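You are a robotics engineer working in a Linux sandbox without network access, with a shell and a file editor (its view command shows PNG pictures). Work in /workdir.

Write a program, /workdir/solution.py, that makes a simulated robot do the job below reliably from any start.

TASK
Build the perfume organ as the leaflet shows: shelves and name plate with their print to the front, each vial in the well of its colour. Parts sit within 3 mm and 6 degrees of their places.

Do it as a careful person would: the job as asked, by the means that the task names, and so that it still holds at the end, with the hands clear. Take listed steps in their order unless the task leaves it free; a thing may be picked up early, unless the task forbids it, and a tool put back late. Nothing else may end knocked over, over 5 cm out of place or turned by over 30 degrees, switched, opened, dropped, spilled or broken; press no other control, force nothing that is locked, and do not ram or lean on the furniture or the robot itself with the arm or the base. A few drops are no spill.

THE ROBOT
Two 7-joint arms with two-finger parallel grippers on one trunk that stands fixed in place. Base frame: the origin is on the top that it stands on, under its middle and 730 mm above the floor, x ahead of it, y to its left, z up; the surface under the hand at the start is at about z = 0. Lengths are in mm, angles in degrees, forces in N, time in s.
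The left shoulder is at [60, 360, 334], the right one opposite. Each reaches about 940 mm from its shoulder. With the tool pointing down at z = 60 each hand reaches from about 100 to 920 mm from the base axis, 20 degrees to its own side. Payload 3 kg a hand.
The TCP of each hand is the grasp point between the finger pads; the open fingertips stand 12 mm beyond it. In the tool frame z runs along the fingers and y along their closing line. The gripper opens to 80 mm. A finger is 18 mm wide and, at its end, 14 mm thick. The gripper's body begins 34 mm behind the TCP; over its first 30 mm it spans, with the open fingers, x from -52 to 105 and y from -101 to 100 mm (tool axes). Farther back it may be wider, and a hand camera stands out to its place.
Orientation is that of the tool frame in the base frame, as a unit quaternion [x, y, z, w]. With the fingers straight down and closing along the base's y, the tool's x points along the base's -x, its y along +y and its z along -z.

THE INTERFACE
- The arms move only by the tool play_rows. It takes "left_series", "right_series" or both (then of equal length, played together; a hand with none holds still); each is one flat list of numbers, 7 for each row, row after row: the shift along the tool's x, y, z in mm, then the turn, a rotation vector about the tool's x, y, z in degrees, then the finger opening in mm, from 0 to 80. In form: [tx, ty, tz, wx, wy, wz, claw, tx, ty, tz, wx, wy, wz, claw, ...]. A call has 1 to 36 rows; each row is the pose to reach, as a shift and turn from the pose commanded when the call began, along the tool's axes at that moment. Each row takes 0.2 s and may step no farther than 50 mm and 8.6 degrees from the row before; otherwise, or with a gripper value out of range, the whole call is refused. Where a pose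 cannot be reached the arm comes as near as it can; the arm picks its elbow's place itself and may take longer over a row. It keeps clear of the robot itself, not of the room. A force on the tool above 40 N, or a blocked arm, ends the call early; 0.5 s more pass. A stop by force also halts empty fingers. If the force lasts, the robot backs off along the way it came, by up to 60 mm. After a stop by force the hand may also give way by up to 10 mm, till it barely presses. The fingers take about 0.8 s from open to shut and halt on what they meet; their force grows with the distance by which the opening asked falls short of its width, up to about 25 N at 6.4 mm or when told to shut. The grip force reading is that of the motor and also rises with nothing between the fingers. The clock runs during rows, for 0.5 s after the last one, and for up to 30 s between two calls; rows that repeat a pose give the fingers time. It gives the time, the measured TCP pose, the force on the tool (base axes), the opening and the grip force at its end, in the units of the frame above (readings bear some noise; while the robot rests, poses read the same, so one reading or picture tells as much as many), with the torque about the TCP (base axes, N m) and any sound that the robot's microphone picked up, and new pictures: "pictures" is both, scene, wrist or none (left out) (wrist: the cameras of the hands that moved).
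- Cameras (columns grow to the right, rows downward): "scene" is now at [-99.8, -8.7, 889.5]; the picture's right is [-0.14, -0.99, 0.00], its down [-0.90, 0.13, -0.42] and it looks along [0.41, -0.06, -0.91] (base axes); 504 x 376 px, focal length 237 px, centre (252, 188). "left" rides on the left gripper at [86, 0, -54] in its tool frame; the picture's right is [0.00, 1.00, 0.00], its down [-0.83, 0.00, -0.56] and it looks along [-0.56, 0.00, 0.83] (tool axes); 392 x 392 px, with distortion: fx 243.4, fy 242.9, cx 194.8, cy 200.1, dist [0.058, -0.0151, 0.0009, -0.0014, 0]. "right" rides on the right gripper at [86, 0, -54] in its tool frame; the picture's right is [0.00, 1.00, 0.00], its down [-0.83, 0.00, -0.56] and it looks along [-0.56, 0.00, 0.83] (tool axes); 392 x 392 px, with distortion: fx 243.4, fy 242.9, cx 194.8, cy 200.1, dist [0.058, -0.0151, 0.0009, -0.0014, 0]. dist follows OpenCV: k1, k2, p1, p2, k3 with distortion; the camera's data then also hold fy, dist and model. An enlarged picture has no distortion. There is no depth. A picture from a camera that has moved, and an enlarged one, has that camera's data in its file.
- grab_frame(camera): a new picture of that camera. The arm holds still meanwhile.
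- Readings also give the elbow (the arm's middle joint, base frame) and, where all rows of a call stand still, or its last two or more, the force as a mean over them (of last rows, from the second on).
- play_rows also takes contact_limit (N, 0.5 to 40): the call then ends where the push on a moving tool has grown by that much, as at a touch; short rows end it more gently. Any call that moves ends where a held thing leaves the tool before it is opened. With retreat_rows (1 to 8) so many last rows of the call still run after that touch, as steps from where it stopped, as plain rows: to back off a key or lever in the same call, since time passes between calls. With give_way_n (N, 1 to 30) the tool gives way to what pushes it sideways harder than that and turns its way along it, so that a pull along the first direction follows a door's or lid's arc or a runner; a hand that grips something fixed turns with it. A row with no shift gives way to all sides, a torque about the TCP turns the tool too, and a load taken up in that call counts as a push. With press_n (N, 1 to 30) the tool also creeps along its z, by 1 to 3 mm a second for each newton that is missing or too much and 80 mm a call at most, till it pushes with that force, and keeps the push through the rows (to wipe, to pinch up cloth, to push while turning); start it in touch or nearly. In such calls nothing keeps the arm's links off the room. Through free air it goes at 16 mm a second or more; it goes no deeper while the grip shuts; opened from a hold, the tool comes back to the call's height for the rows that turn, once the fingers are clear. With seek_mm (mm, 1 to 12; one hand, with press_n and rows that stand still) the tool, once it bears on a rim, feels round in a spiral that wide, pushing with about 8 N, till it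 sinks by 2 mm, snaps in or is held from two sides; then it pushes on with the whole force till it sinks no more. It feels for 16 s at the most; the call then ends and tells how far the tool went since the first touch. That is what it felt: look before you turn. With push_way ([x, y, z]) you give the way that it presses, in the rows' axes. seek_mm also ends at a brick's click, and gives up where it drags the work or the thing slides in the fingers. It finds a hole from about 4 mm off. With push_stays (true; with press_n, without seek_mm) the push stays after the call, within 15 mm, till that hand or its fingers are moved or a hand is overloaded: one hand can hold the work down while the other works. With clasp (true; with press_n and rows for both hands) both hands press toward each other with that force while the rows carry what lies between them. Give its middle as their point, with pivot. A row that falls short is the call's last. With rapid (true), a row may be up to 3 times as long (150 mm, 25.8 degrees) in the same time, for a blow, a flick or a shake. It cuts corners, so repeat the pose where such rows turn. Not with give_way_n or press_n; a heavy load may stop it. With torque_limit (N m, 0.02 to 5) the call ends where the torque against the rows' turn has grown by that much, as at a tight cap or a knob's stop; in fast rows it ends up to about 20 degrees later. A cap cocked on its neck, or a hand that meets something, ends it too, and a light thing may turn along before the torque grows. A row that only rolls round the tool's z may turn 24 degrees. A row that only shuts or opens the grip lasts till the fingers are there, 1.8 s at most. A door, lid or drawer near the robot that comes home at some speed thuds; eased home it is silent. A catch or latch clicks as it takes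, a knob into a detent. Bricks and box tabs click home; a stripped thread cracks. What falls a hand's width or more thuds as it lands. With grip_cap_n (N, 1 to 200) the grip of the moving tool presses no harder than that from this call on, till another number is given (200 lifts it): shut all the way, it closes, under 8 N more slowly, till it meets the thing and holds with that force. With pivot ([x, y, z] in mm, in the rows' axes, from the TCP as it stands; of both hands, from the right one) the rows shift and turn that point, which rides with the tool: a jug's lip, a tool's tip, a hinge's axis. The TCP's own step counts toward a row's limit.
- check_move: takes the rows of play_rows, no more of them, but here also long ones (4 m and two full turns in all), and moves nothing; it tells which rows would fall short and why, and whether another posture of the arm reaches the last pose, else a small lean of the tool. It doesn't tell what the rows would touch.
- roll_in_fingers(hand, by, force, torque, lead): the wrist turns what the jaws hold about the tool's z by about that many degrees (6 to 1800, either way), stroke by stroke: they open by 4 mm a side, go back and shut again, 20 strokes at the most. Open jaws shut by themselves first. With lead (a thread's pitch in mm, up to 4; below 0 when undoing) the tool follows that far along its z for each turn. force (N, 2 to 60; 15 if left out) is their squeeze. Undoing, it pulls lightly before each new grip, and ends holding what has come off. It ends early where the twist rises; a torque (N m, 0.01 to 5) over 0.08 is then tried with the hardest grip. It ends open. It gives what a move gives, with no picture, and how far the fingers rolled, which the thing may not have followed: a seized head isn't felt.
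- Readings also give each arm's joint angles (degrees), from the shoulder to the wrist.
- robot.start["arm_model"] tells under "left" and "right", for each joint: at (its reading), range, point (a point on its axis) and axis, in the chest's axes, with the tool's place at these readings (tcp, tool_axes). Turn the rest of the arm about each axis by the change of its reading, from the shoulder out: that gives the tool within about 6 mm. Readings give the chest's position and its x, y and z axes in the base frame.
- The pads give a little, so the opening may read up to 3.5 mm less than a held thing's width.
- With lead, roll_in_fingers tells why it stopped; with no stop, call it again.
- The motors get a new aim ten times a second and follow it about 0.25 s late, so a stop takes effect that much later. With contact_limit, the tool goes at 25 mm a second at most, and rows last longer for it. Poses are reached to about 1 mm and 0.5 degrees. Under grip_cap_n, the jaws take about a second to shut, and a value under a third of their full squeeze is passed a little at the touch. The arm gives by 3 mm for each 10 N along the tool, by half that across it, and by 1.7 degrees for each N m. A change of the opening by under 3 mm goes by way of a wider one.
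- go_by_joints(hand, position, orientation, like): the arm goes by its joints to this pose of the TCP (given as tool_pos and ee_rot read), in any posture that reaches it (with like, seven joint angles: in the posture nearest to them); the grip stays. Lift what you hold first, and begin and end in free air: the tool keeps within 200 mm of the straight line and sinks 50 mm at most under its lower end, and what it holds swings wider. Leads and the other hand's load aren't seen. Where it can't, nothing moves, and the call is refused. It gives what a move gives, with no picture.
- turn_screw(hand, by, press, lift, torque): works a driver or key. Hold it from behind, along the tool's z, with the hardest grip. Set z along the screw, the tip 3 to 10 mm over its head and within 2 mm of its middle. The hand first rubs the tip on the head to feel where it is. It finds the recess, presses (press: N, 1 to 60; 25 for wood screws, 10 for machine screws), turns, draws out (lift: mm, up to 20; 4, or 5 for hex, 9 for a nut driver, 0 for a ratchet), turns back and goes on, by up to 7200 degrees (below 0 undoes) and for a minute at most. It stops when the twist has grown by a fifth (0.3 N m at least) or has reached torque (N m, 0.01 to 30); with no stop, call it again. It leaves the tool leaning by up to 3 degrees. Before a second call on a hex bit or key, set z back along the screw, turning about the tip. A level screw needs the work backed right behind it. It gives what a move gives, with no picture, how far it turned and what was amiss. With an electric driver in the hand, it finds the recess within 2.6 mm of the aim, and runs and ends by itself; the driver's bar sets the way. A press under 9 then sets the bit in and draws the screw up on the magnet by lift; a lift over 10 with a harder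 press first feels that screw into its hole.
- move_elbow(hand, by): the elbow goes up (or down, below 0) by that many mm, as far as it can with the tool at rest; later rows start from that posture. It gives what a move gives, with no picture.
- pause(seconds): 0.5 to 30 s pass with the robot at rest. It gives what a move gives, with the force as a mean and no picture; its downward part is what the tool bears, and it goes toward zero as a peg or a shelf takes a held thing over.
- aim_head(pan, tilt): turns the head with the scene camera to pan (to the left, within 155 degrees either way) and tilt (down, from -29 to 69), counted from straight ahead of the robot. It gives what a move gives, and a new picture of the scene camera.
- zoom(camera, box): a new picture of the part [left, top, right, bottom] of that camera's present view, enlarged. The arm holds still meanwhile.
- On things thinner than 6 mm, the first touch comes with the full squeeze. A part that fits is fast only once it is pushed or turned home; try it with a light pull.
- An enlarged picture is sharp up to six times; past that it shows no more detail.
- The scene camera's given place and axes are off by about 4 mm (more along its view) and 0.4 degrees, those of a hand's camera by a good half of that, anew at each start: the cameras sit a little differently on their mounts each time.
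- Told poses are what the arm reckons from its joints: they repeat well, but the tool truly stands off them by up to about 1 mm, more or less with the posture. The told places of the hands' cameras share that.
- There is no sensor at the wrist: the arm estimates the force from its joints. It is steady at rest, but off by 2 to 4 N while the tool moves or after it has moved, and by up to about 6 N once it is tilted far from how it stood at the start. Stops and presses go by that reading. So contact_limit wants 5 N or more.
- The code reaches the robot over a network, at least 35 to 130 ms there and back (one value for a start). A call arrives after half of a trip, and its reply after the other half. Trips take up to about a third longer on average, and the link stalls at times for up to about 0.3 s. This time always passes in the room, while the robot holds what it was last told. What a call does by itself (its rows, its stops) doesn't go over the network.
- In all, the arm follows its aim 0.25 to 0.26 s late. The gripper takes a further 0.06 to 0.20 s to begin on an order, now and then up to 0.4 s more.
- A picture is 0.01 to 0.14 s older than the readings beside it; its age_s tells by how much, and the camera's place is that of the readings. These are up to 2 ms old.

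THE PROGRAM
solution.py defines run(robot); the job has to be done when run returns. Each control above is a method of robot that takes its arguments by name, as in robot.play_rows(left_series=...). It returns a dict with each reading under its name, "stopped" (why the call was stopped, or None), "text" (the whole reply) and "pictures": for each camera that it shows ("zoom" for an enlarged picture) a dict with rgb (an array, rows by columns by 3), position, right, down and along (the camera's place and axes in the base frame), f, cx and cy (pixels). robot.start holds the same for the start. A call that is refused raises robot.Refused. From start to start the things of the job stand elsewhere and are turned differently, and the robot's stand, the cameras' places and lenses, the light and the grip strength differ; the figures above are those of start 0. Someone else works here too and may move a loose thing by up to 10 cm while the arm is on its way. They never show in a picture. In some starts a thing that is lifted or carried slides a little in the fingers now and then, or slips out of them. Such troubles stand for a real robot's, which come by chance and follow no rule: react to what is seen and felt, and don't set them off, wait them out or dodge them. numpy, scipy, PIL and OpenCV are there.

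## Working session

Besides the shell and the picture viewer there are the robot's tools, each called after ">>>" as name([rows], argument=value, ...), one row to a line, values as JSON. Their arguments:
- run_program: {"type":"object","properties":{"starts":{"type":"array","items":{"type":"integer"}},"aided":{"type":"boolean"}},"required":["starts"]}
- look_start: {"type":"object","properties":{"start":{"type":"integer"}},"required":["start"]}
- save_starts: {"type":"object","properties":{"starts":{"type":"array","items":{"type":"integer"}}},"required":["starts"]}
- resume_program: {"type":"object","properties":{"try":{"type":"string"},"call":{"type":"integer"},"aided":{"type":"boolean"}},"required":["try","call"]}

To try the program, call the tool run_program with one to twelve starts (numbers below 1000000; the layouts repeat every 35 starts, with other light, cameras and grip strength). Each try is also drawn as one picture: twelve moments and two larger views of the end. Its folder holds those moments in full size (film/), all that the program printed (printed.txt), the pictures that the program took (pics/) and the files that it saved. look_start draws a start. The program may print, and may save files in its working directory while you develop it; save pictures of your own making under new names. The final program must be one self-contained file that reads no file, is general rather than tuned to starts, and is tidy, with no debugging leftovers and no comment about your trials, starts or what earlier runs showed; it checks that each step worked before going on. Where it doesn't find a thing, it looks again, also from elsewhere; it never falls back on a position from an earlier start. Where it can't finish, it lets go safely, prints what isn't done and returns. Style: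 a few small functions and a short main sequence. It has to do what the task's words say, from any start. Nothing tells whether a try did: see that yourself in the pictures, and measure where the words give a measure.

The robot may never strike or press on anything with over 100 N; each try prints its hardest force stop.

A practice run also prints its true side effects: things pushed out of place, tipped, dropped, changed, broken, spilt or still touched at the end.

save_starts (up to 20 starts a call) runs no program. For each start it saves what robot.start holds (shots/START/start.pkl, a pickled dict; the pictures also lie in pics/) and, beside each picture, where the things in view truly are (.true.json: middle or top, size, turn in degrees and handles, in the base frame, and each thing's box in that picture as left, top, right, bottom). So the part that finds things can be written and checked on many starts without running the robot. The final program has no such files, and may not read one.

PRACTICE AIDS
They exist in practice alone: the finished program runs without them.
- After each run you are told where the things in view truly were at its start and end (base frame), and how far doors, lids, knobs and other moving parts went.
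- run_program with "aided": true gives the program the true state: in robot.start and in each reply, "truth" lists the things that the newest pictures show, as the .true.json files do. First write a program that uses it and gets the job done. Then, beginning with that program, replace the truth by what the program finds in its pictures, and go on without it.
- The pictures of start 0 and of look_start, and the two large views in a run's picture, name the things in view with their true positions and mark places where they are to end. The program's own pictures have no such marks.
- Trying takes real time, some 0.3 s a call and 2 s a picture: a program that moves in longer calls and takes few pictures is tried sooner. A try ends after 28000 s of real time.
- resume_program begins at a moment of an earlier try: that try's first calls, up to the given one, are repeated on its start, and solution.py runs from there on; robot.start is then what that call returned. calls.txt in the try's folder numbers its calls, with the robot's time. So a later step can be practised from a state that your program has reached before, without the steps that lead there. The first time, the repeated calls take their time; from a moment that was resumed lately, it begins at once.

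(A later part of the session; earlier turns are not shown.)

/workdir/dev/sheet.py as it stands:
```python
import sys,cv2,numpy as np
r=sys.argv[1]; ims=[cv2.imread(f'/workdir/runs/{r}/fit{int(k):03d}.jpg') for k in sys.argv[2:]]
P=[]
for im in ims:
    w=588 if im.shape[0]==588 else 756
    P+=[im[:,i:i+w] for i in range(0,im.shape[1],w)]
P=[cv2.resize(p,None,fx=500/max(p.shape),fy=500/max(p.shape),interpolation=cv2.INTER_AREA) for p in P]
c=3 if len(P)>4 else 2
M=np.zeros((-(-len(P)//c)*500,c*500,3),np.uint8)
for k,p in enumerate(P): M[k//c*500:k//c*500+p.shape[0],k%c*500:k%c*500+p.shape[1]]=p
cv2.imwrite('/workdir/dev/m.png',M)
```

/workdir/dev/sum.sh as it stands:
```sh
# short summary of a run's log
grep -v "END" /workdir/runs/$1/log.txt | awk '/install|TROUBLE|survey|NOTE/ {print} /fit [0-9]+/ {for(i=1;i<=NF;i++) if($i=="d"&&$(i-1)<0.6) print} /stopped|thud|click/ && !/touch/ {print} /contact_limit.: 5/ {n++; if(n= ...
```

```bash
cd /workdir; sh dev/sum.sh 036_start8 170 | head -70; grep -n "PRINT" runs/036_start8/log.txt | cut -c1-100
```

```text
  26   19 #15 survey 1
 300   19 #19 install left side
 423  107 #66 install right side
 481  117 #75   -> right [  0.    33.    75.   -15.69 -15.69 -89.  ] ('NOTE spot', array([ 390., -150.,    0.,   90.,    0.]))
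 683  241 #153 install cream shelf
 788  307 #201 install rose shelf
 852  340 #230   fit 60 right side 0.00 d [0. 0. 0. 0. 0. 0.] at [ 228.4  -59.3    4.9 -166.7    0.2]
 882  357 #244 install teal shelf
1008  402 #279   -> right [-28.   0.  19.  -0.   0. -90.] ('NOTE spot', array([438., 250.,  12.,  90.,   0.]))
1034  424 #294   fit 68 teal shelf 0.28 d [ 0.54  1.29  0.07 -0.03 -0.03  0.02] at [334.  215.8  12.4  90.2   0.7]
1034  424 #294 survey 2
1127  434 #301   NOTE teal shelf [275.  263.2   8.9  91.2   1.1] False
1127  434 #301 install teal shelf
1166  434 #307   -> right [  0.     0.    18.   -31.26  -0.   177.27] ('NOTE spot', array([390., 200.,  12., 135.,   0.]))
1295  549 #367   fit 84 right side 0.00 d [ 0.  0.  0. -0. -0.  0.] at [ 228.9  -61.3    5.9 -166.2    0.1]
1326  566 #381 install yellow vial
1425  615 #424 install orange vial
1520  666 #467 install green vial
1609  714 #510 install pink vial
1709  770 #554 install purple vial
1804  821 #600 install white vial
1902  871 #643 install black vial
2015  928 #687 install red vial
2064  938 #695   -> left [   0.    0.   63.   -0.    0. -110.] ('NOTE spot', array([462.,  50.,   0., 135.,   0.]))
2081  959 #704   fit 188 red vial 0.55 d [-7.9   2.69  3.74 -1.03  0.62  0.  ] at [ 287.  -199.4   11.6  -98.7    1.1]
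2209 1034 #765 install blue vial
2297 1086 #808 install name plate
   pecks 2367 1137 #848     l 10 {'contact_limit': 5} [364.2, 68.6, 51.1] gap 5.3 F [-0.8, 2.3, 2.0] stopped in row 5 (left hand): touch err [0.3 0.1 5.4]  
2393 1155 #861 survey 3
2467 1159 #867   NOTE name plate [ 418.6  320.4  199.  -122.8   12.6] False
2467 1159 #867 install name plate
   pecks 2533 1218 #887     l 10 {'contact_limit': 5} [364.0, 68.1, 50.8] gap 5.3 F [-0.5, 2.2, 2.6] stopped in row 6 (left hand): touch err [-0.2  0.   5.1]  
2558 1237 #900 survey 4
2630 1241 #906   NOTE name plate [ 420.2  319.6  199.6 -123.    12.1] False
2630 1241 #906 install name plate
2663 1241 #911   -> left [-65.56   0.24  35.43  -0.12 -34.21  -0.53] ('NOTE spot', array([342., 150.,  12., 180.,   0.]))
   pecks 2738 1329 #958     l 10 {'contact_limit': 5} [364.2, 68.2, 51.0] gap 5.3 F [0.1, 1.5, 2.2] stopped in row 6 (left hand): touch err [-0.1 -0.1  5. ]  
2774 1353 #977 survey 5
2852 1362 #983   NOTE yellow vial [ 388.6  -62.6   91.5 -164.7    0.3] False
2852 1362 #983   NOTE orange vial [ 334.   -77.2   92.6 -164.8    0.1] False
2852 1362 #983   NOTE pink vial [ 376.7  -19.3   65.1 -164.6    0.5] False
2852 1362 #983   NOTE purple vial [ 322.   -33.2   64.  -164.5    0.4] False
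2852 1362 #983   NOTE black vial [ 364.8   21.7   36.2 -164.5    0.2] False
2852 1362 #983   NOTE red vial [ 311.     6.6   36.3 -164.7    0.3] False
2852 1362 #983   NOTE name plate [ 302.2   45.2    7.6 -166.     3.6] False
2852 1362 #983 install yellow vial
2882 1403 #991 survey 6
2980 1475 #1019   NOTE hand plans 2
2980 1475 #1019   NOTE green vial [ 280.   -91.7   92.3 -164.8    0.2] False
2980 1475 #1019   NOTE name plate [ 233.8 -346.2    4.4   79.8    0.3] False
2980 1475 #1019 install yellow vial
3012 1502 #1043   fit 265 cream shelf 0.36 d [ 0.06  1.4  -0.85 -0.04  0.06  0.38] at [ 332.5  -76.3   84.  -165.     0.3]
   pecks 3062 1530 #1058     r 16 {'contact_limit': 5} [387.0, -65.6, 158.6] gap 20.2 F [-0.9, -1.6, 1.9] stopped in row 11 (right hand): touch err [-0.5 -0.2  5.9]  
3114 1557 #1071 survey 7
3182 1561 #1077   NOTE yellow vial [ 468.5 -380.5  164.5  151.1    0.2] False
3182 1561 #1077 install yellow vial
3261 1619 #1101 install orange vial
3325 1663 #1144 install green vial
3400 1724 #1191 install pink vial
3430 1749 #1216   fit 317 rose shelf 0.42 d [-0.44  0.43  0.37  0.01  0.12 -0.43] at [ 321.1  -34.4   57.8 -165.2    0.2]
3445 1757 #1221   fit 322 rose shelf 0.45 d [-0.27 -0.84 -0.16  0.06  0.12 -0.3 ] at [ 321.3  -32.4   57.6 -165.6    0.3]
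   pecks 3468 1770 #1231     l 16 {'contact_limit': 5} [376.2, -18.4, 139.8] gap 20.2 F [-0.3, 1.0, 2.6] stopped in row 4 (left hand): touch err [ 0.2  0.1 14.8]  
3499 1784 #1244 survey 8
3543 1788 #1250   NOTE pink vial [ 468.7  381.   167.4 -115.2    0.6] False
3543 1788 #1250 install pink vial
3582 1824 #1255   fit 327 rose shelf 0.50 d [ 0.19  0.33  0.19  0.04  0.1  -0.35] at [ 320.9  -33.6   58.1 -166.     0.4]
3596 1832 #1260   fit 332 rose shelf 0.49 d [-0.03 -0.42 -0.14  0.13  0.01  0.05] at [ 321.3  -32.5   57.4 -165.9    0.4]
   pecks 3622 1845 #1270     l 16 {'contact_limit': 5} [375.4, -19.0, 139.9] gap 20.2 F [-1.9, 0.9, 0.3] stopped in row 3 (left hand): touch err [-0.4 -0.  15.1]  
3650 1860 #1283 survey 9
3692 1864 #1289   NOTE pink vial [ 468.8  381.   166.9 -115.4    0.5] False
224:1034  424 #294 PRINT the teal shelf is not where it was
673:2392 1154 #860 PRINT the name plate does not go in
714:2557 1236 #899 PRINT the name plate does not go in
794:2882 1403 #991 PRINT the yellow vial does not sit right
849:3112 1556 #1070 PRINT the yellow vial does not go in
996:3497 1784 #1243 PRINT the pink vial does not go in
1037:3648 1858 #1282 PRINT the pink vial does not go in
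1100:3866 1990 #1357 PRINT the pink vial does not go in
1141:3989 2061 #1396 PRINT the pink vial does not go in
1203:4186 2171 #1467 PRINT the pink vial does not go in
1244:4329 2243 #1506 PRINT the pink vial does not go in
1256:4361 2272 #1520 PRINT not done: ['pink vial', 'purple vial', 'black vial', 'red vial', 'name pl
```

```bash
cd /workdir; grep " fit .*\(organ\|base\|plate\)" runs/036_start8/log.txt | sed -n '/^23[0-9][0-9]/,/^2[89]/p' | cut -c1-130 | grep -v "plate.*-[0-9].* 1[2-9]\.[0-9]\]" | head -30;  sed -n '784,796p;955,985p' runs/036_start8/log.txt | cut -c1-170
```

```text
2310 1098 #819   fit 221 name plate 0.93 d [-8.1   5.79  0.52  1.23  0.71  1.  ] at [488.1 265.9   4.5 -89.7   0.3]
2315 1101 #825   fit 222 name plate 1.00 d [ 0.67  0.27 -0.17  0.05 -0.01  0.01] at [488.4 265.2   4.3 -89.7   0.3]
2330 1113 #833   fit 223 organ 0.87 d [-1.47  0.24 -0.13 -0.88  0.26  0.23] at [ 319.   -22.3    0.1 -166.     0.9]
2330 1113 #833   fit 224 base 0.97 d [ 0.09  0.08  0.55 -0.12  0.06 -0.28] at [ 318.9  -22.4    0.6 -166.3    0.1]
2335 1116 #835   fit 225 name plate 1.00 d [-0.53  1.01  0.   -0.14  0.14  0.7 ] at [ 300.    46.9   82.1 -165.6   11.7]
2336 1116 #835   fit 226 name plate 1.00 d [-0.6   0.92 -0.02 -0.26  0.5   0.69] at [ 300.    47.    82.  -165.6   11.6]
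2337 1116 #835   fit 227 name plate 0.99 d [-2.77  0.88 -3.28 -0.29  6.08  0.63] at [ 302.3   46.9   78.9 -164.5   13. ]
2346 1121 #838   fit 228 organ 0.82 d [ 0.06  0.42 -0.48 -0.38  0.19  0.35] at [ 319.   -22.8    0.2 -165.9    0.6]
2346 1121 #838   fit 229 base 0.96 d [ 0.04  1.49  0.23 -0.09  0.02 -0.26] at [ 319.3  -24.2    0.4 -166.2    0.1]
2349 1123 #840   fit 230 name plate 0.97 d [-0.26 -0.06  0.04  0.03  0.04 -0.08] at [ 301.8   47.6   30.2 -166.2   11.7]
2350 1123 #840   fit 231 name plate 0.98 d [-0.23 -0.06  0.07  0.04  0.06 -0.08] at [ 301.7   47.6   30.3 -166.2   11.7]
2498 1194 #872   fit 233 organ 0.86 d [-0.29 -1.99 -0.2  -0.86  0.24  0.18] at [ 319.1  -22.2    0.2 -166.     0.9]
2499 1194 #872   fit 234 base 0.93 d [-0.03  0.18  0.67 -0.04  0.08 -0.17] at [ 319.2  -22.4    0.9 -166.2    0.1]
2503 1198 #874   fit 235 name plate 1.00 d [ 0.23  0.26 -0.26 -0.02  0.03  0.25] at [ 300.9   45.3   82.8 -165.8   12. ]
2504 1198 #874   fit 236 name plate 1.00 d [ 0.05  0.23 -0.71 -0.04  0.47  0.24] at [ 301.1   45.3   82.4 -165.7   12. ]
2511 1202 #877   fit 238 organ 0.82 d [ 0.27  0.31 -0.97 -0.47  0.17  0.24] at [ 319.   -22.8   -0.1 -165.9    0.6]
2511 1202 #877   fit 239 base 0.98 d [ 0.06  1.94  0.23 -0.11  0.02 -0.29] at [ 319.4  -24.7    0.1 -166.2    0.1]
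2514 1204 #879   fit 242 name plate 1.00 d [-1.76 -0.08 -2.64  0.11  4.58 -0.13] at [ 304.1   47.2   28.4 -165.4   13. ]
2669 1278 #915   fit 243 name plate 0.97 d [-0.01  0.27 -0.2  -0.01  0.01 -0.06] at [342.4 149.6  81.4 179.9   0.2]
2669 1278 #915   fit 244 name plate 0.99 d [-0.14  0.24 -0.5  -0.04  0.2  -0.06] at [342.5 149.6  81.1 179.9   0.2]
2669 1278 #915   fit 245 name plate 1.00 d [-2.89  0.17 -6.    0.01  2.67 -0.11] at [345.2 149.7  75.6 179.8   2.5]
2684 1292 #929   fit 246 name plate 0.99 d [-0.25  0.09 -0.57  0.21  0.58 -0.07] at [342.5 150.   11.7 179.8   0.5]
2689 1295 #935   fit 247 name plate 0.99 d [ 0.56  0.27 -0.1   0.03  0.01  0.11] at [342.  149.8  11.6 179.9   0.5]
2703 1305 #943   fit 248 organ 0.87 d [-0.25 -2.68 -0.29 -0.91  0.27  0.24] at [ 319.   -22.    -0.2 -166.     0.9]
2704 1305 #943   fit 249 base 0.89 d [ 0.04  0.16  0.52 -0.08  0.03 -0.21] at [ 319.   -22.2    0.3 -166.2    0.1]
2709 1309 #945   fit 250 name plate 1.00 d [-0.66  0.23  0.13 -0.01  0.16  0.54] at [ 302.9   45.6   81.8 -165.8   11.7]
2709 1309 #945   fit 251 name plate 1.00 d [-0.67  0.21  0.25 -0.03  0.51  0.53] at [ 302.9   45.6   81.9 -165.8   11.7]
2715 1313 #948   fit 253 organ 0.85 d [ 0.14  0.68 -0.2  -0.46  0.2   0.24] at [ 319.   -22.9    0.1 -166.     0.6]
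2716 1313 #948   fit 254 base 0.98 d [-0.18  1.92  0.29 -0.13  0.03 -0.01] at [ 319.7  -24.7    0.4 -166.     0.1]
2719 1315 #950   fit 255 name plate 0.99 d [-0.17 -0.06  0.    0.03  0.05 -0.1 ] at [ 302.4   47.2   29.9 -165.9   11.9]
2852 1362 #983   NOTE pink vial [ 376.7  -19.3   65.1 -164.6    0.5] False
2852 1362 #983   NOTE purple vial [ 322.   -33.2   64.  -164.5    0.4] False
2852 1362 #983   NOTE black vial [ 364.8   21.7   36.2 -164.5    0.2] False
2852 1362 #983   NOTE red vial [ 311.     6.6   36.3 -164.7    0.3] False
2852 1362 #983   NOTE name plate [ 302.2   45.2    7.6 -166.     3.6] False
2852 1362 #983 install yellow vial
2876 1400 #985     l 32  [356.7, -72.4, 239.5] gap 16.3 F [-0.4, 0.0, 1.7]  err [ 2.4 -0.3  0.2]  [-27, 38, 88, 127, -45, 61, 12]
2879 1402 #989     l 3  [422.3, -52.6, 239.5] gap 16.3 F [-0.1, 0.8, 0.1]  err [ 0.4  1.  -0. ]  
2881 1403 #991   fit 260 yellow vial 0.93 d [ 3.52  5.88  2.92  0.27 -0.3  -0.02] at [ 386.3  -68.6   94.7 -164.8    0.2]
2882 1403 #991   fit 261 yellow vial 0.94 d [ 3.56  5.89 -7.07  0.28 -0.3  -0.02] at [ 386.3  -68.6   94.8 -164.8    0.3]
2882 1403 #991 PRINT the yellow vial does not sit right
2882 1403 #991 survey 6
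2888 1412 #993     l 33  [220.9, 800.8, 418.4] gap 16.3 F [-1.3, 1.1, 0.7]  err [ 0.9  0.8 -1.6]  [-158, 62, 119, 119, -51, 99, 32]
3413 1736 #1202   fit 314 pink vial 0.80 d [ 1.66  5.34  1.24 -0.85  0.29 -0.01] at [ 376.5  -24.9   66.4 -164.6    0.4]
3414 1736 #1204 pick left pink vial
3415 1738 #1206     l 3  [376.6, -25.9, 173.9] gap 34.1 F [-1.2, 2.5, 2.6]  err [-0.  -0.3 -0.5]  
3417 1739 #1208   fit 315 pink vial 0.94 d [ 0.18 -0.83  0.42 -0.12 -0.2  -0.  ] at [ 376.1  -24.1   66.8 -164.6    0.6]
3418 1741 #1209     l 5  [376.2, -24.5, 144.2] gap 34.1 F [-0.6, 1.6, 1.3]  err [-0.3  0.3  0.4]  
3419 1743 #1210     l 7 {'contact_limit': 7} [376.3, -24.5, 130.0] gap 34.1 F [-1.0, 0.9, 2.1]  err [-0.1  0.1  0.2]  
3421 1744 #1211     l 2  [376.2, -24.5, 130.0] gap 20.2 F [-1.2, 1.1, 2.5]  err [-0.2  0.1  0.1]  
3423 1746 #1212     l 7  [376.5, -24.7, 159.8] gap 20.2 F [0.3, 2.8, 0.7]  err [ 0.2 -0.2 -0.1]  
3423 1746 #1212 put left
3425 1748 #1214     l 3  [374.7, -17.5, 196.9] gap 20.2 F [-0.8, 0.3, 0.1]  err [ 0.3 -0.7 -0.2]  
3430 1749 #1216   fit 316 organ 0.83 d [ 0.63  2.62 -0.42  0.92 -0.32  0.  ] at [ 317.7  -24.6    0.1 -166.1    1. ]
3430 1749 #1216   fit 317 rose shelf 0.42 d [-0.44  0.43  0.37  0.01  0.12 -0.43] at [ 321.1  -34.4   57.8 -165.2    0.2]
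3436 1753 #1218   fit 318 pink vial 0.95 d [-0.01  0.37  0.3   0.79  0.16 -0.  ] at [ 375.   -17.4  134.  -165.     0.4]
3436 1753 #1218   fit 319 pink vial 0.96 d [-0.02  0.39  0.47  1.04  0.16 -0.  ] at [ 375.   -17.4  134.2 -165.     0.6]
3437 1753 #1218   fit 320 pink vial 0.97 d [-0.01  0.37  0.55  1.12  0.16 -0.  ] at [ 375.   -17.4  134.2 -165.     0.7]
3441 1756 #1219     l 10 {'contact_limit': 10} [375.2, -20.4, 150.7] gap 20.2 F [-1.4, 2.6, 3.1]  err [-0.   0.2 -0.2]  
3445 1757 #1221   fit 321 organ 0.83 d [-0.42 -1.   -0.12  0.68 -0.14 -0.08] at [ 317.9  -23.5    0.  -166.2    0.7]
3445 1757 #1221   fit 322 rose shelf 0.45 d [-0.27 -0.84 -0.16  0.06  0.12 -0.3 ] at [ 321.3  -32.4   57.6 -165.6    0.3]
3450 1760 #1223   fit 323 pink vial 0.95 d [ 0.04  0.03  0.16  0.24 -0.02 -0.  ] at [ 375.6  -19.7   88.1 -165.     0.3]
3450 1760 #1223   fit 324 pink vial 0.97 d [ 0.04  0.02  0.23  0.32 -0.02  0.  ] at [ 375.6  -19.7   88.2 -165.     0.3]
3450 1760 #1223   fit 325 pink vial 0.97 d [ 0.04  0.01  0.27  0.36 -0.02  0.  ] at [ 375.6  -19.7   88.3 -165.     0.4]
3453 1762 #1224     l 5 {'contact_limit': 10} [375.6, -18.7, 140.1] gap 20.2 F [-0.6, 2.9, 2.6]  err [0.1 0.5 0.6]  
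3455 1763 #1225     l 16 {'contact_limit': 5} [375.7, -18.7, 140.0] gap 20.2 F [-1.1, 3.3, 3.0] stopped in row 2 (left hand): touch err [ 0.2  0.5 15. ]  
3457 1764 #1226     l 2 {'contact_limit': 10} [374.5, -19.6, 140.0] gap 20.2 F [-1.4, 3.2, 3.5]  err [-0.6 -0.7  0.5]  
3459 1765 #1227     l 16 {'contact_limit': 5} [374.6, -19.7, 140.0] gap 20.2 F [-0.9, 2.2, 4.0] stopped in row 3 (left hand): touch err [-0.5 -0.8 15. ]  
3460 1766 #1228     l 2 {'contact_limit': 10} [375.5, -19.7, 140.1] gap 20.2 F [-1.0, 2.9, 1.8]  err [-0.   0.2  0.6]  
3463 1768 #1229     l 16 {'contact_limit': 5} [375.6, -19.8, 140.1] gap 20.2 F [-0.2, 2.6, 2.3] stopped in row 3 (left hand): touch err [ 0.1  0.1 15.1]  
3465 1769 #1230     l 2 {'contact_limit': 10} [376.1, -18.3, 139.8] gap 20.2 F [-0.2, 1.0, 4.5]  err [0.1 0.2 0.3]  
3468 1770 #1231     l 16 {'contact_limit': 5} [376.2, -18.4, 139.8] gap 20.2 F [-0.3, 1.0, 2.6] stopped in row 4 (left hand): touch err [ 0.2  0.1 14.8]  
3470 1771 #1232     l 2 {'contact_limit': 10} [374.0, -19.6, 139.8] gap 20.2 F [0.1, 1.2, 1.7]  err [-0.5 -0.2  0.3]  
3472 1772 #1233     l 16 {'contact_limit': 5} [374.1, -19.7, 139.8] gap 20.2 F [-0.3, 1.2, 1.8] stopped in row 3 (left hand): touch err [-0.4 -0.3 14.8]  
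```

```bash
cd /workdir; python3 dev/sheet.py 036_start8 316 317 321 322 323 232
```

```text
(no output)
```

View /workdir/dev/m.png

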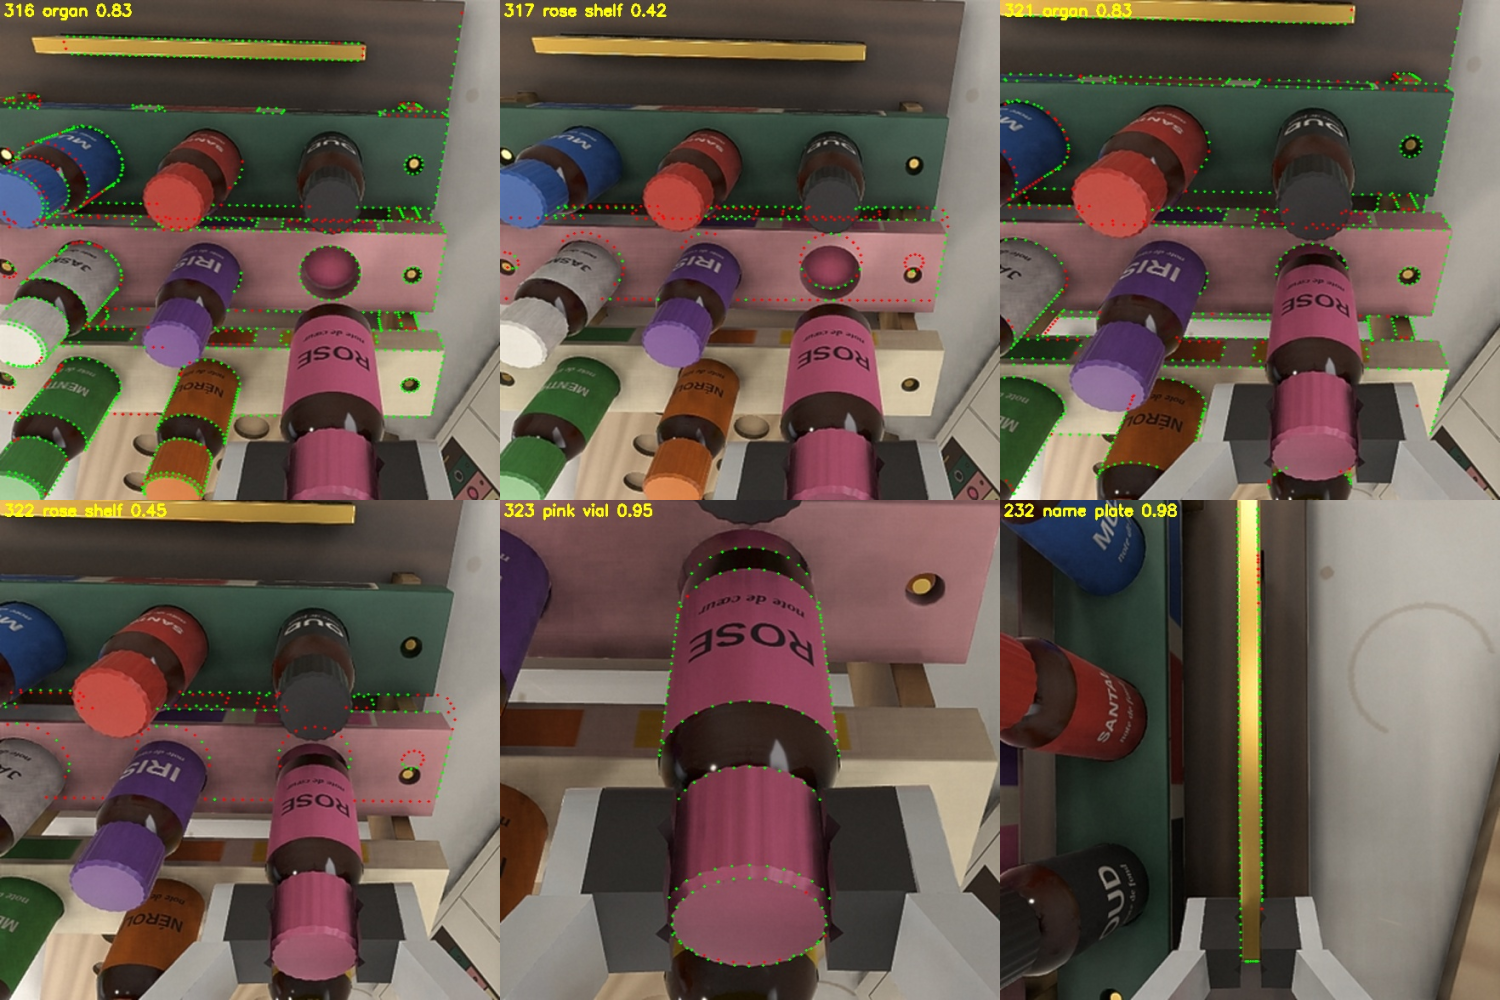

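```bash
cd /workdir; for r in 11 10 6; do echo == $r; grep -B3 -A7 "PRINT .*\(held thing\|slipped\)" runs/036_start$r/log.txt | cut -c1-150; done
```

```text
== 11
 906  360 #262     r 7  [340.8, 229.4, 61.9] gap 27.0 F [1.3, 1.7, -2.5]  err [0.  0.2 0.3]  
 906  360 #262 put right
 909  362 #264     r 18  [348.7, 189.2, 136.9] gap 0.0 F [0.2, 0.5, 0.4] stopped in row 7 (right hand): the held thing left the tool; the commanded po
 909  362 #264 PRINT stopped in row 7 (right hand): the held thing left the tool; the commanded pose is now the measured one
 910  363 #265     r 2  [348.4, 189.9, 137.1] gap 0.0 F [0.6, 0.1, -1.0]  err [-0.3  0.7  0.2]  
 910  363 #265 survey 2
 921  373 #268     r 4  [220.1, -799.9, 419.9] gap 0.0 F [0.8, -0.7, 0.3]  err [ 0.1  0.1 -0.1]  [-31, -20, -34, 123, -12, 74, 0]
1025  373 #272   NOTE teal shelf [338.5 255.5   7.5 -99.9   1.1] False
1025  373 #272 install teal shelf
1025  373 #272 route teal shelf
1058  373 #274   -> right [ 28.   0.  19.  -0.   0. -90.] 
== 10
 793  297 #190     r 7  [246.7, -22.8, 49.4] gap 27.0 F [-1.4, -0.1, -2.5]  err [-0.1 -0.5  0. ]  
 793  297 #190 put right
 796  299 #192     r 8  [399.8, 34.3, 160.2] gap 0.0 F [-1.0, -1.0, -1.7] stopped in row 8 (right hand): the held thing left the tool; the commanded p
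 796  299 #192 PRINT stopped in row 8 (right hand): the held thing left the tool; the commanded pose is now the measured one
 798  300 #193     r 2  [399.0, 34.5, 159.9] gap 0.0 F [0.0, -0.4, -1.7]  err [-0.8  0.2 -0.3]  
 798  300 #193 survey 2
 805  307 #195     r 31  [218.6, -799.7, 419.6] gap 0.0 F [1.2, 0.1, -0.2]  err [-1.4  0.3 -0.4]  [-44, -18, -23, 124, -7, 74, -4]
 871  307 #199   NOTE cream shelf [299.5 -18.5  11.9 -92.4   0.3] False
 871  307 #199 install cream shelf
 871  307 #199 route cream shelf
 897  307 #201   -> left [-28.   0.  19.  -0.   0. -90.] 
== 6
 938  348 #244     r 7 {'contact_limit': 7} [333.7, 272.1, 30.6] gap 41.9 F [0.8, 0.1, 2.1]  err [ 0.3  0.6 -0.3]  
 942  349 #245     r 2  [333.5, 271.4, 30.7] gap 27.0 F [0.1, 0.2, 0.5]  err [-0.  -0.4 -0. ]  
 945  351 #246     r 7  [333.6, 271.1, 60.8] gap 0.0 F [0.2, 1.2, -0.5]  err [ 0.1 -0.5  0.1]  
 945  351 #246 PRINT the teal shelf has slipped
 946  352 #247     r 2  [333.6, 271.1, 60.6] gap 0.0 F [0.3, 1.5, -0.2] stopped in row 1 (right hand): the held thing left the tool; the commanded pos
 946  352 #247 survey 3
 959  363 #250     r 12  [220.3, -799.9, 420.7] gap 0.0 F [0.8, 0.1, 1.4]  err [0.3 0.1 0.7]  [-14, -26, -48, 123, -20, 76, 6]
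1063  363 #254   NOTE teal shelf [337.7 306.7   9.1 -80.9   1.5] False
1063  363 #254 install teal shelf
1063  363 #254 route teal shelf
1093  363 #256   -> right [ 28.   0.  19.  -0.   0. -90.] 
```

```bash
cd /workdir; sh dev/sum.sh 036_start18 140 | head -60;  grep -B4 "PRINT stopped" runs/036_start18/log.txt | grep -v " fit " | cut -c1-180
```

```text
  25   18 #15 survey 1
 262   18 #19 install left side
 416  110 #67 install right side
 537  172 #115 install cream shelf
 566  188 #133 PRINT stopped in row 6 (right hand): the force on the tool changed by as much as was asked; the commanded pose now lies on th
 566  188 #133 survey 2
 665  198 #140   NOTE teal shelf [346.6 291.9   9.3 -90.    1.1] False
 665  198 #140 install cream shelf
 730  253 #159 PRINT stopped in row 7 (right hand): the force on the tool changed by as much as was asked; the commanded pose now lies on th
 730  253 #159 survey 3
 809  263 #166 install cream shelf
 860  263 #172   -> left [  0.     0.    18.    61.56  -0.   169.14] ('NOTE spot', array([150., 150.,   0., -90.,   0.]))
 904  326 #194   fit 35 cream shelf 0.39 d [-0.55  0.23 -0.18  0.01 -0.03  0.01] at [150.  150.9  69.7 -90.    0.2]
 904  326 #194   fit 36 cream shelf 0.39 d [-0.52  0.14 -0.48  0.   -0.14  0.08] at [149.9 150.8  69.4 -89.9   0.1]
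 904  326 #194   fit 37 cream shelf 0.59 d [  4.67   0.13  -2.47  -0.05 -18.04   0.18] at [149.9 145.7  67.4 -89.8  17.8]
 948  355 #210   fit 38 cream shelf 0.55 d [-0.61  0.53 -1.13 -0.84  0.11  0.06] at [150.7 150.3   0.2 -90.    1. ]
 959  362 #218 PRINT stopped in row 4 (right hand): the force on the tool changed by as much as was asked; the commanded pose now lies on th
 959  362 #218 survey 4
1066  371 #225 install cream shelf
1113  414 #235   fit 40 cream shelf 0.59 d [-0.41  0.19 -0.34  0.34  0.1   0.02] at [151.  150.5  -0.1 -90.1   0.6]
1123  420 #243 PRINT stopped in row 5 (right hand): the force on the tool changed by as much as was asked; the commanded pose now lies on th
1123  420 #243 survey 5
1201  430 #250 install cream shelf
1329  430 #258   -> left [ 45.     0.    18.    31.26  -0.   177.27] ('NOTE spot', array([150., -50.,   0., -90.,   0.]))
1463  522 #274   -> left [  0.     0.    18.    61.56  -0.   169.14] ('NOTE spot', array([ 150., -150.,    0.,  180.,    0.]))
1504  579 #294     l 20  [175.2, -91.7, 146.9] gap 0.0 F [-0.6, -0.8, -0.9] stopped in row 17 (left hand): the held thing left the tool; the
1504  579 #294 PRINT stopped in row 17 (left hand): the held thing left the tool; the commanded pose is now the measured one
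1505  580 #295 survey 6
1572  590 #302   NOTE base [371.4 -56.8  -0.4  87.3   0. ] True
1572  590 #302   NOTE left side [ 350.5 -150.6    4.7   87.3    0.2] True
1572  590 #302   NOTE right side [359.7  39.    5.6  87.2   0.2] True
1572  590 #302   NOTE cream shelf [ 108.1   -8.7    7.1 -130.8    4.2] False
1572  590 #302   NOTE yellow vial [ 408.3 -197.9    7.8  -90.     0.2] False
1572  590 #302   NOTE orange vial [ 474.9 -311.     7.7  -90.     0.3] False
1572  590 #302   NOTE green vial [ 334.  -249.1    7.7  -90.     0.6] False
1572  590 #302   NOTE pink vial [ 480.3 -201.5    7.7  -90.     0.4] False
1572  590 #302   NOTE purple vial [ 331.1 -304.     7.7  -90.     0.5] False
1572  590 #302   NOTE white vial [ 405.5 -252.6    8.   -90.     0.4] False
1572  590 #302   NOTE black vial [ 473.7 -255.     8.7  -90.     2.6] False
1572  590 #302   NOTE red vial [ 337.  -194.4    7.6  -90.     0.5] False
1572  590 #302   NOTE blue vial [ 402.9 -307.5    7.7  -90.     0.3] False
1572  590 #302 install cream shelf
1636  645 #321 survey 7
1720  652 #327   NOTE base [306.2 -53.9  -0.8  87.1   0. ] True
1720  652 #327   NOTE left side [ 285.1 -147.7    4.3   87.2    0.2] True
1720  652 #327   NOTE right side [294.8  41.9   5.2  87.1   0.2] True
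1763  652 #333   -> left [-45.   0.  18.  -0.  -0. 180.] ('NOTE spot', array([ 150., -150.,    0.,  -90.,    0.]))
   pecks 1823  724 #358     l 14 {'contact_limit': 5} [150.0, -105.5, 17.2] gap 41.6 F [-0.7, -0.8, -0.8] stopped in row 12 (left hand): tou
1937  778 #404 install rose shelf
2025  818 #435   fit 76 left side 0.00 d [0. 0. 0. 0. 0. 0.] at [ 281.6 -154.7    4.9   87.2    0.3]
2055  835 #449 install teal shelf
2153  890 #483   fit 92 left side 0.00 d [-0.  0.  0.  0.  0. -0.] at [ 282.5 -154.9    5.6   87.1    0.3]
2183  907 #497 install yellow vial
2285  974 #545 install orange vial
2378 1035 #590 install green vial
2457 1088 #634 install pink vial
2527 1139 #678 install purple vial
2605 1191 #722 install white vial
2682 1246 #766 install black vial
2760 1300 #811 install red vial
 557  183 #129     r 3  [264.7, 247.0, 77.3] gap 41.6 F [0.3, 2.8, 0.4]  err [ 0.3 -0.   0.3]  
 562  186 #132     r 5  [269.2, 247.7, 46.5] gap 41.6 F [1.6, 1.8, 0.1]  err [0.4 0.1 0. ]  
 566  188 #133     r 7 {'contact_limit': 7} [269.3, 248.0, 39.7] gap 41.6 F [0.5, 1.0, 0.7] stopped in row 6 (right hand): touch err [-1.   0.1  7.1]  
 566  188 #133 PRINT stopped in row 6 (right hand): the force on the tool changed by as much as was asked; the commanded pose now lies on the row's line, as far along as the tool g
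--
 722  248 #155     r 3  [263.6, 246.0, 79.0] gap 41.6 F [2.2, -0.2, -1.4]  err [-0.4  0.1  0.7]  
 727  251 #158     r 5  [267.6, 245.9, 47.8] gap 41.6 F [1.2, 0.6, 1.2]  err [0.4 0.1 0.1]  
 730  253 #159     r 7 {'contact_limit': 7} [268.5, 246.3, 39.5] gap 41.6 F [1.1, 2.2, 0.6] stopped in row 7 (right hand): touch err [-0.2  0.5  5.7]  
 730  253 #159 PRINT stopped in row 7 (right hand): the force on the tool changed by as much as was asked; the commanded pose now lies on the row's line, as far along as the tool g
--
 951  357 #214     r 3  [151.3, 122.0, 64.1] gap 41.6 F [0.6, 0.9, -0.7]  err [-0.4  0.2  0.1]  
 957  360 #217     r 5  [151.3, 121.6, 32.6] gap 41.6 F [0.6, 1.7, 0.5]  err [ 0.2 -0.2 -0.4]  
 959  362 #218     r 7 {'contact_limit': 7} [151.1, 121.9, 28.6] gap 41.6 F [0.8, 1.3, 2.3] stopped in row 4 (right hand): touch err [ 0.1 -0.   9.6]  
 959  362 #218 PRINT stopped in row 4 (right hand): the force on the tool changed by as much as was asked; the commanded pose now lies on the row's line, as far along as the tool g
--
1116  416 #239     r 3  [151.4, 121.8, 63.7] gap 41.6 F [0.8, 0.0, -0.8]  err [ 0.  -0.1  0.1]  
1121  419 #242     r 5  [151.6, 122.0, 32.9] gap 41.6 F [0.2, 1.4, 1.2]  err [0.3 0.1 0.2]  
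1123  420 #243     r 7 {'contact_limit': 7} [151.4, 122.2, 28.6] gap 41.6 F [0.8, 1.4, 1.5] stopped in row 5 (right hand): touch err [0.2 0.2 9.9]  
1123  420 #243 PRINT stopped in row 5 (right hand): the force on the tool changed by as much as was asked; the commanded pose now lies on the row's line, as far along as the tool g
--
1491  573 #291     l 2  [150.1, 149.9, 17.4] gap 41.6 F [-2.2, -0.2, -1.8]  err [-0.1  0.  -0.2]  
1495  575 #292     l 7  [150.1, 150.1, 47.5] gap 41.6 F [-1.8, 0.1, -4.5]  err [-0.   0.2  0. ]  
1495  575 #292 set_down left
1504  579 #294     l 20  [175.2, -91.7, 146.9] gap 0.0 F [-0.6, -0.8, -0.9] stopped in row 17 (left hand): the held thing left the tool; the commanded pose is now the measured one 
1504  579 #294 PRINT stopped in row 17 (left hand): the held thing left the tool; the commanded pose is now the measured one
```

```bash
cd /workdir; grep " fit .*cream" runs/036_start18/log.txt | head -30 | cut -c1-140; python3 dev/sheet.py 036_start18 29 30 34 35 38 39
```

```text
 554  180 #125   fit 29 cream shelf 0.65 d [ 1.88 -7.86  4.33  0.43 -0.95 -0.24] at [253.5 269.7  11.8 -49.1   6.8]
 561  184 #131   fit 30 cream shelf 0.70 d [ 0.68  0.29  0.18 -0.25 -0.05  0.06] at [254.1 269.4  12.1 -49.    6.6]
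 718  245 #151   fit 31 cream shelf 0.68 d [ 0.86 -1.91  0.83 -0.84 -0.78 -1.05] at [253.2 267.5  12.8 -50.1   6.3]
 725  249 #157   fit 32 cream shelf 0.71 d [-0.01 -0.34  0.23 -0.04 -0.03 -0.02] at [252.9 267.3  13.  -50.2   6.3]
 874  310 #180   fit 33 cream shelf 0.77 d [ 0.15 -1.04  0.52 -0.03 -0.27 -0.44] at [252.1 266.5  13.4 -50.6   6.5]
 881  314 #186   fit 34 cream shelf 0.78 d [-0.23  0.29 -0.05  0.01 -0.   -0.02] at [252.2 266.8  13.3 -50.6   6.5]
 904  326 #194   fit 35 cream shelf 0.39 d [-0.55  0.23 -0.18  0.01 -0.03  0.01] at [150.  150.9  69.7 -90.    0.2]
 904  326 #194   fit 36 cream shelf 0.39 d [-0.52  0.14 -0.48  0.   -0.14  0.08] at [149.9 150.8  69.4 -89.9   0.1]
 904  326 #194   fit 37 cream shelf 0.59 d [  4.67   0.13  -2.47  -0.05 -18.04   0.18] at [149.9 145.7  67.4 -89.8  17.8]
 948  355 #210   fit 38 cream shelf 0.55 d [-0.61  0.53 -1.13 -0.84  0.11  0.06] at [150.7 150.3   0.2 -90.    1. ]
 955  358 #216   fit 39 cream shelf 0.61 d [ 0.2   0.03  0.02  0.13 -0.03 -0.1 ] at [150.8 150.1   0.2 -90.1   0.8]
1113  414 #235   fit 40 cream shelf 0.59 d [-0.41  0.19 -0.34  0.34  0.1   0.02] at [151.  150.5  -0.1 -90.1   0.6]
1119  417 #241   fit 41 cream shelf 0.62 d [ 0.34  0.16  0.02 -0.02 -0.04 -0.  ] at [151.1 150.1  -0.1 -90.1   0.6]
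1347  512 #266   fit 42 cream shelf 0.63 d [ 0.39 -0.69  0.18  1.13 -0.45 -0.04] at [150.4 149.7   0.1 -90.1   0.7]
1479  564 #282   fit 43 cream shelf 0.68 d [ 0.23 -0.44 -0.48 -1.1  -0.19  0.08] at [150.  149.5  -0.4 -90.1   0.4]
1485  568 #288   fit 44 cream shelf 0.75 d [-0.43  0.18  0.   -0.01  0.08 -0.04] at [150.2 149.9  -0.4 -90.1   0.4]
1779  701 #342   fit 46 cream shelf 0.97 d [ 4.95  4.22 -7.03  3.27  2.22  0.5 ] at [ 107.5  -15.2    0.  -130.3    0.3]
1787  706 #348   fit 47 cream shelf 1.00 d [ 0.1  -0.04 -0.22  0.01 -0.14 -0.02] at [ 107.4  -15.2   -0.2 -130.4    0.3]
1811  718 #356   fit 48 cream shelf 0.99 d [-0.15  0.34  0.12 -0.   -0.07 -0.08] at [ 150.9 -149.5   69.4  -89.8    0.4]
1811  718 #356   fit 49 cream shelf 0.98 d [-0.15  0.33  0.13 -0.01 -0.08 -0.09] at [ 150.9 -149.5   69.4  -89.8    0.4]
1812  718 #356   fit 50 cream shelf 0.98 d [-0.15  0.33  0.13 -0.01 -0.07 -0.09] at [ 150.9 -149.5   69.4  -89.8    0.4]
1849  736 #370   fit 51 cream shelf 0.96 d [ 0.21  0.21  0.5  -0.18 -0.21  0.08] at [ 150.4 -150.8   -0.1  -89.8    0.4]
1855  740 #376   fit 52 cream shelf 1.00 d [-0.18 -0.17  0.11  0.05  0.03  0.  ] at [ 150.2 -150.7   -0.   -89.8    0.3]
1887  757 #387   fit 56 cream shelf 0.84 d [-0.08  0.02  0.12 -0.22 -0.06 -0.02] at [263.8 -52.  157.3  87.2   0.4]
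1888  757 #387   fit 57 cream shelf 0.84 d [-0.06 -0.04  0.16 -0.36 -0.07 -0.01] at [263.9 -52.  157.3  87.2   0.5]
1889  757 #387   fit 58 cream shelf 0.84 d [-0.07 -0.06  0.16 -0.41 -0.08 -0.01] at [263.9 -52.  157.3  87.2   0.6]
1904  763 #392   fit 62 cream shelf 0.94 d [-0.02 -0.08 -0.02 -0.17  0.02 -0.04] at [247.  -57.4 115.2  87.1   0.5]
1905  763 #392   fit 63 cream shelf 0.94 d [-0.02 -0.14 -0.02 -0.31  0.01 -0.04] at [247.  -57.4 115.2  87.1   0.6]
1905  763 #392   fit 64 cream shelf 0.94 d [-0.02 -0.17 -0.01 -0.37  0.01 -0.05] at [247.1 -57.4 115.2  87.1   0.7]
1934  778 #404   fit 65 cream shelf 0.92 d [ 0.26  0.14  0.51 -0.38 -0.35 -0.01] at [242.9 -56.8  87.9  86.9   0.5]
```

View /workdir/dev/m.png

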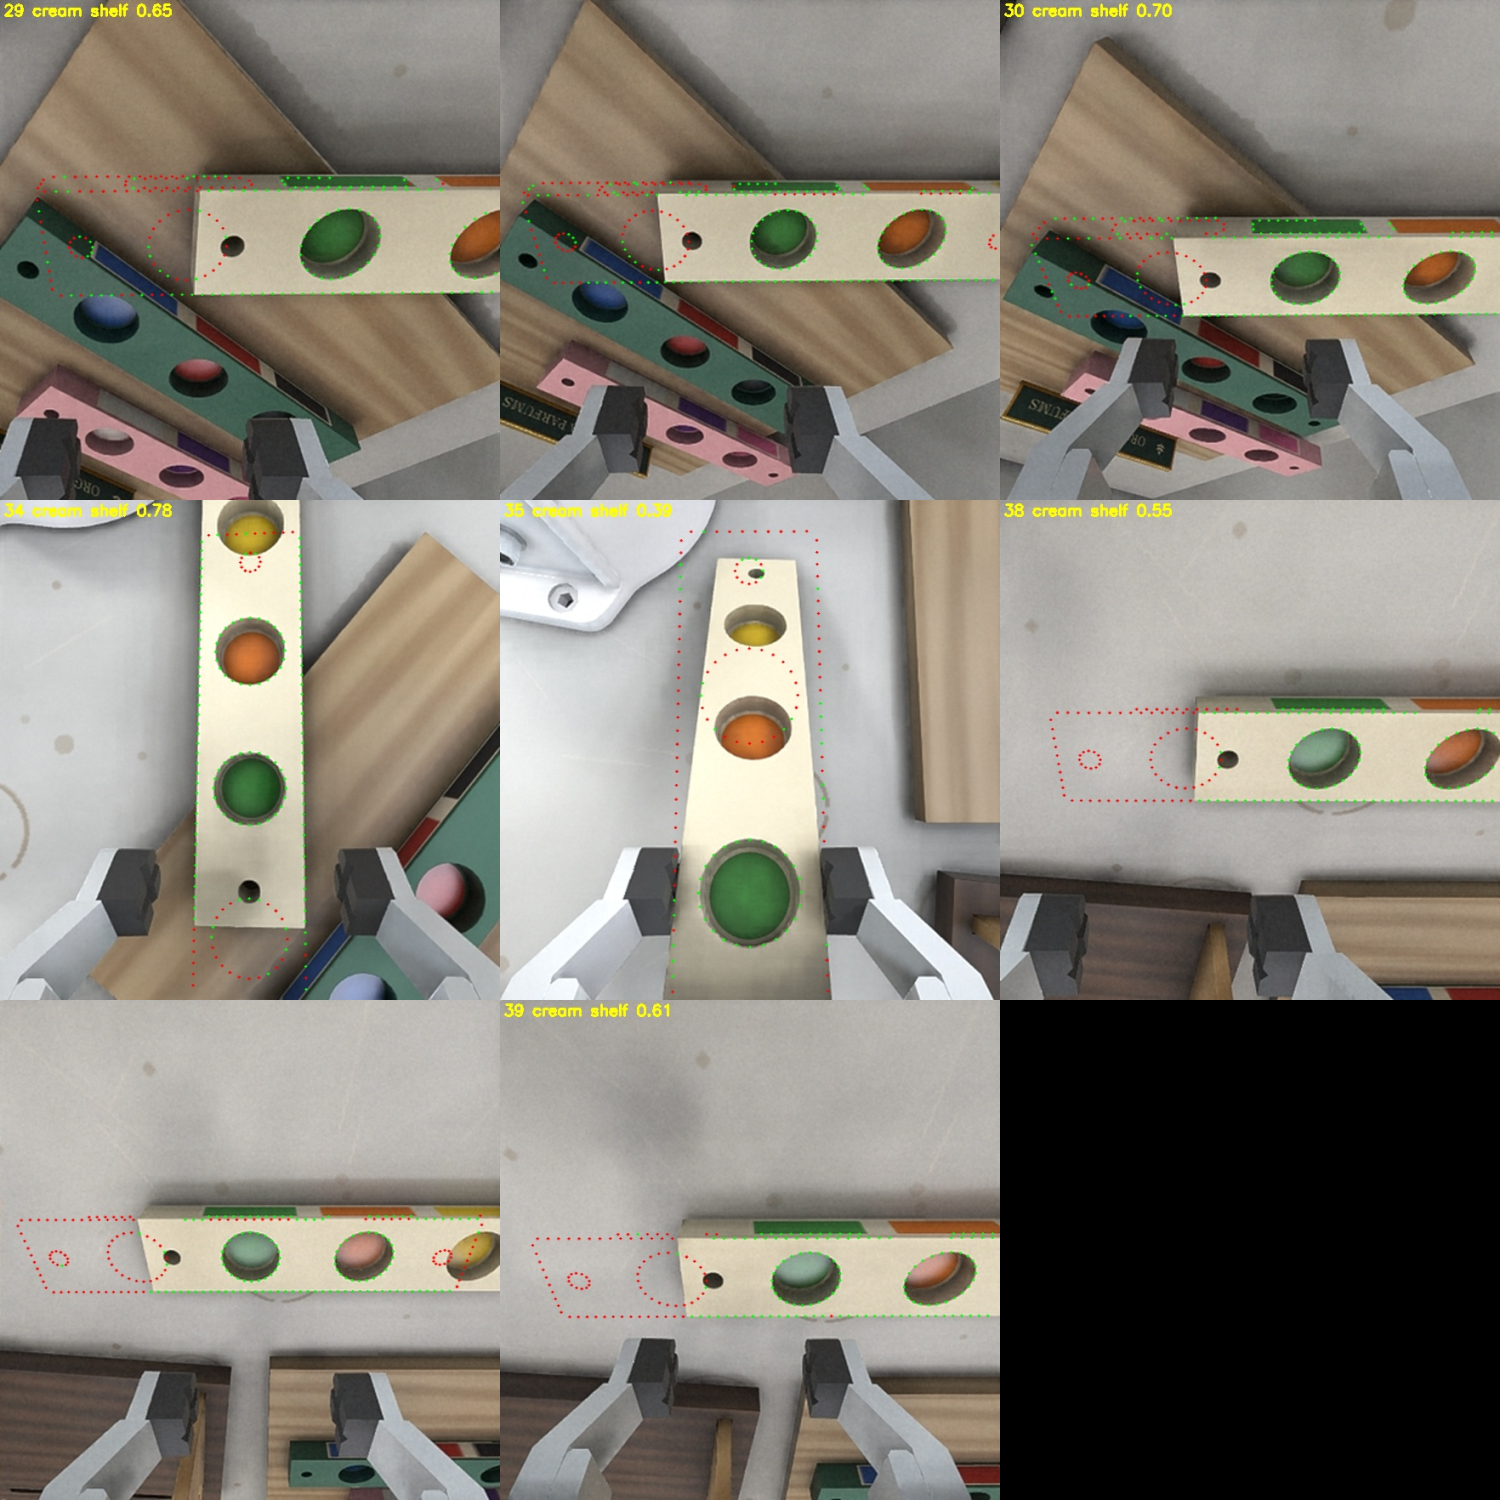

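```bash
cd /workdir/runs; for r in 02* 03*; do [ -f $r/log.txt ] && awk -v r=$r '/ pick /{p=$0; n++} /left the tool|has slipped/ && /PRINT|TROUBLE|WHY/ { if (p!=last) {print r, "pick#" n, "|", substr(p,6,45), "|", substr($0,6,110)}; last=p }' $r/log.txt; done; for r in 02* 03*; do [ -f $r/log.txt ] && echo -n "$r:$(grep -c ' pick ' $r/log.txt) "; done
```

```text
022_start10 pick#9 |  388 #318 pick left green vial |  398 #327 PRINT stopped in row 3 (left hand): the held thing left the tool; the commanded pose is now the meas
024_start6 pick#3 |  267 #146 pick right cream shelf |  276 #153 PRINT the cream shelf has slipped
024_start6 pick#5 |  367 #208 pick right rose shelf |  377 #215 PRINT the rose shelf has slipped
036_start10 pick#4 |  286 #182 pick right cream shelf |  299 #192     r 8  [399.8, 34.3, 160.2] gap 0.0 F [-1.0, -1.0, -1.7] stopped in row 8 (right hand): the held t
036_start11 pick#6 |  349 #254 pick right teal shelf |  362 #264     r 18  [348.7, 189.2, 136.9] gap 0.0 F [0.2, 0.5, 0.4] stopped in row 7 (right hand): the held th
036_start18 pick#8 |  564 #284 pick left cream shelf |  579 #294     l 20  [175.2, -91.7, 146.9] gap 0.0 F [-0.6, -0.8, -0.9] stopped in row 17 (left hand): the held
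036_start6 pick#5 |  340 #238 pick right teal shelf |  351 #246 PRINT the teal shelf has slipped
020_start0:1 021_start15:10 021_start6:4 022_start10:9 022_start6:14 024_start10:15 024_start6:18 027_start10:3 027_start5:15 027_start6:16 027_start8:19 031_start5:0 031_start6:0 032_start5:0 032_start6:0 033_start11:2 033_start12:15 033_start15:17 033_start16:19 033_start5:6 033_start7:6 034_start10:0 034_start11:0 034_start14:0 034_start15:0 034_start5:0 034_start7:0 035_start7:18 036_start0:15 036_start10:17 036_start11:17 036_start14:16 036_start15:16 036_start17:16 036_start18:23 036_start19:15 036_start4:16 036_start5:16 036_start6:17 036_start8:26 
```

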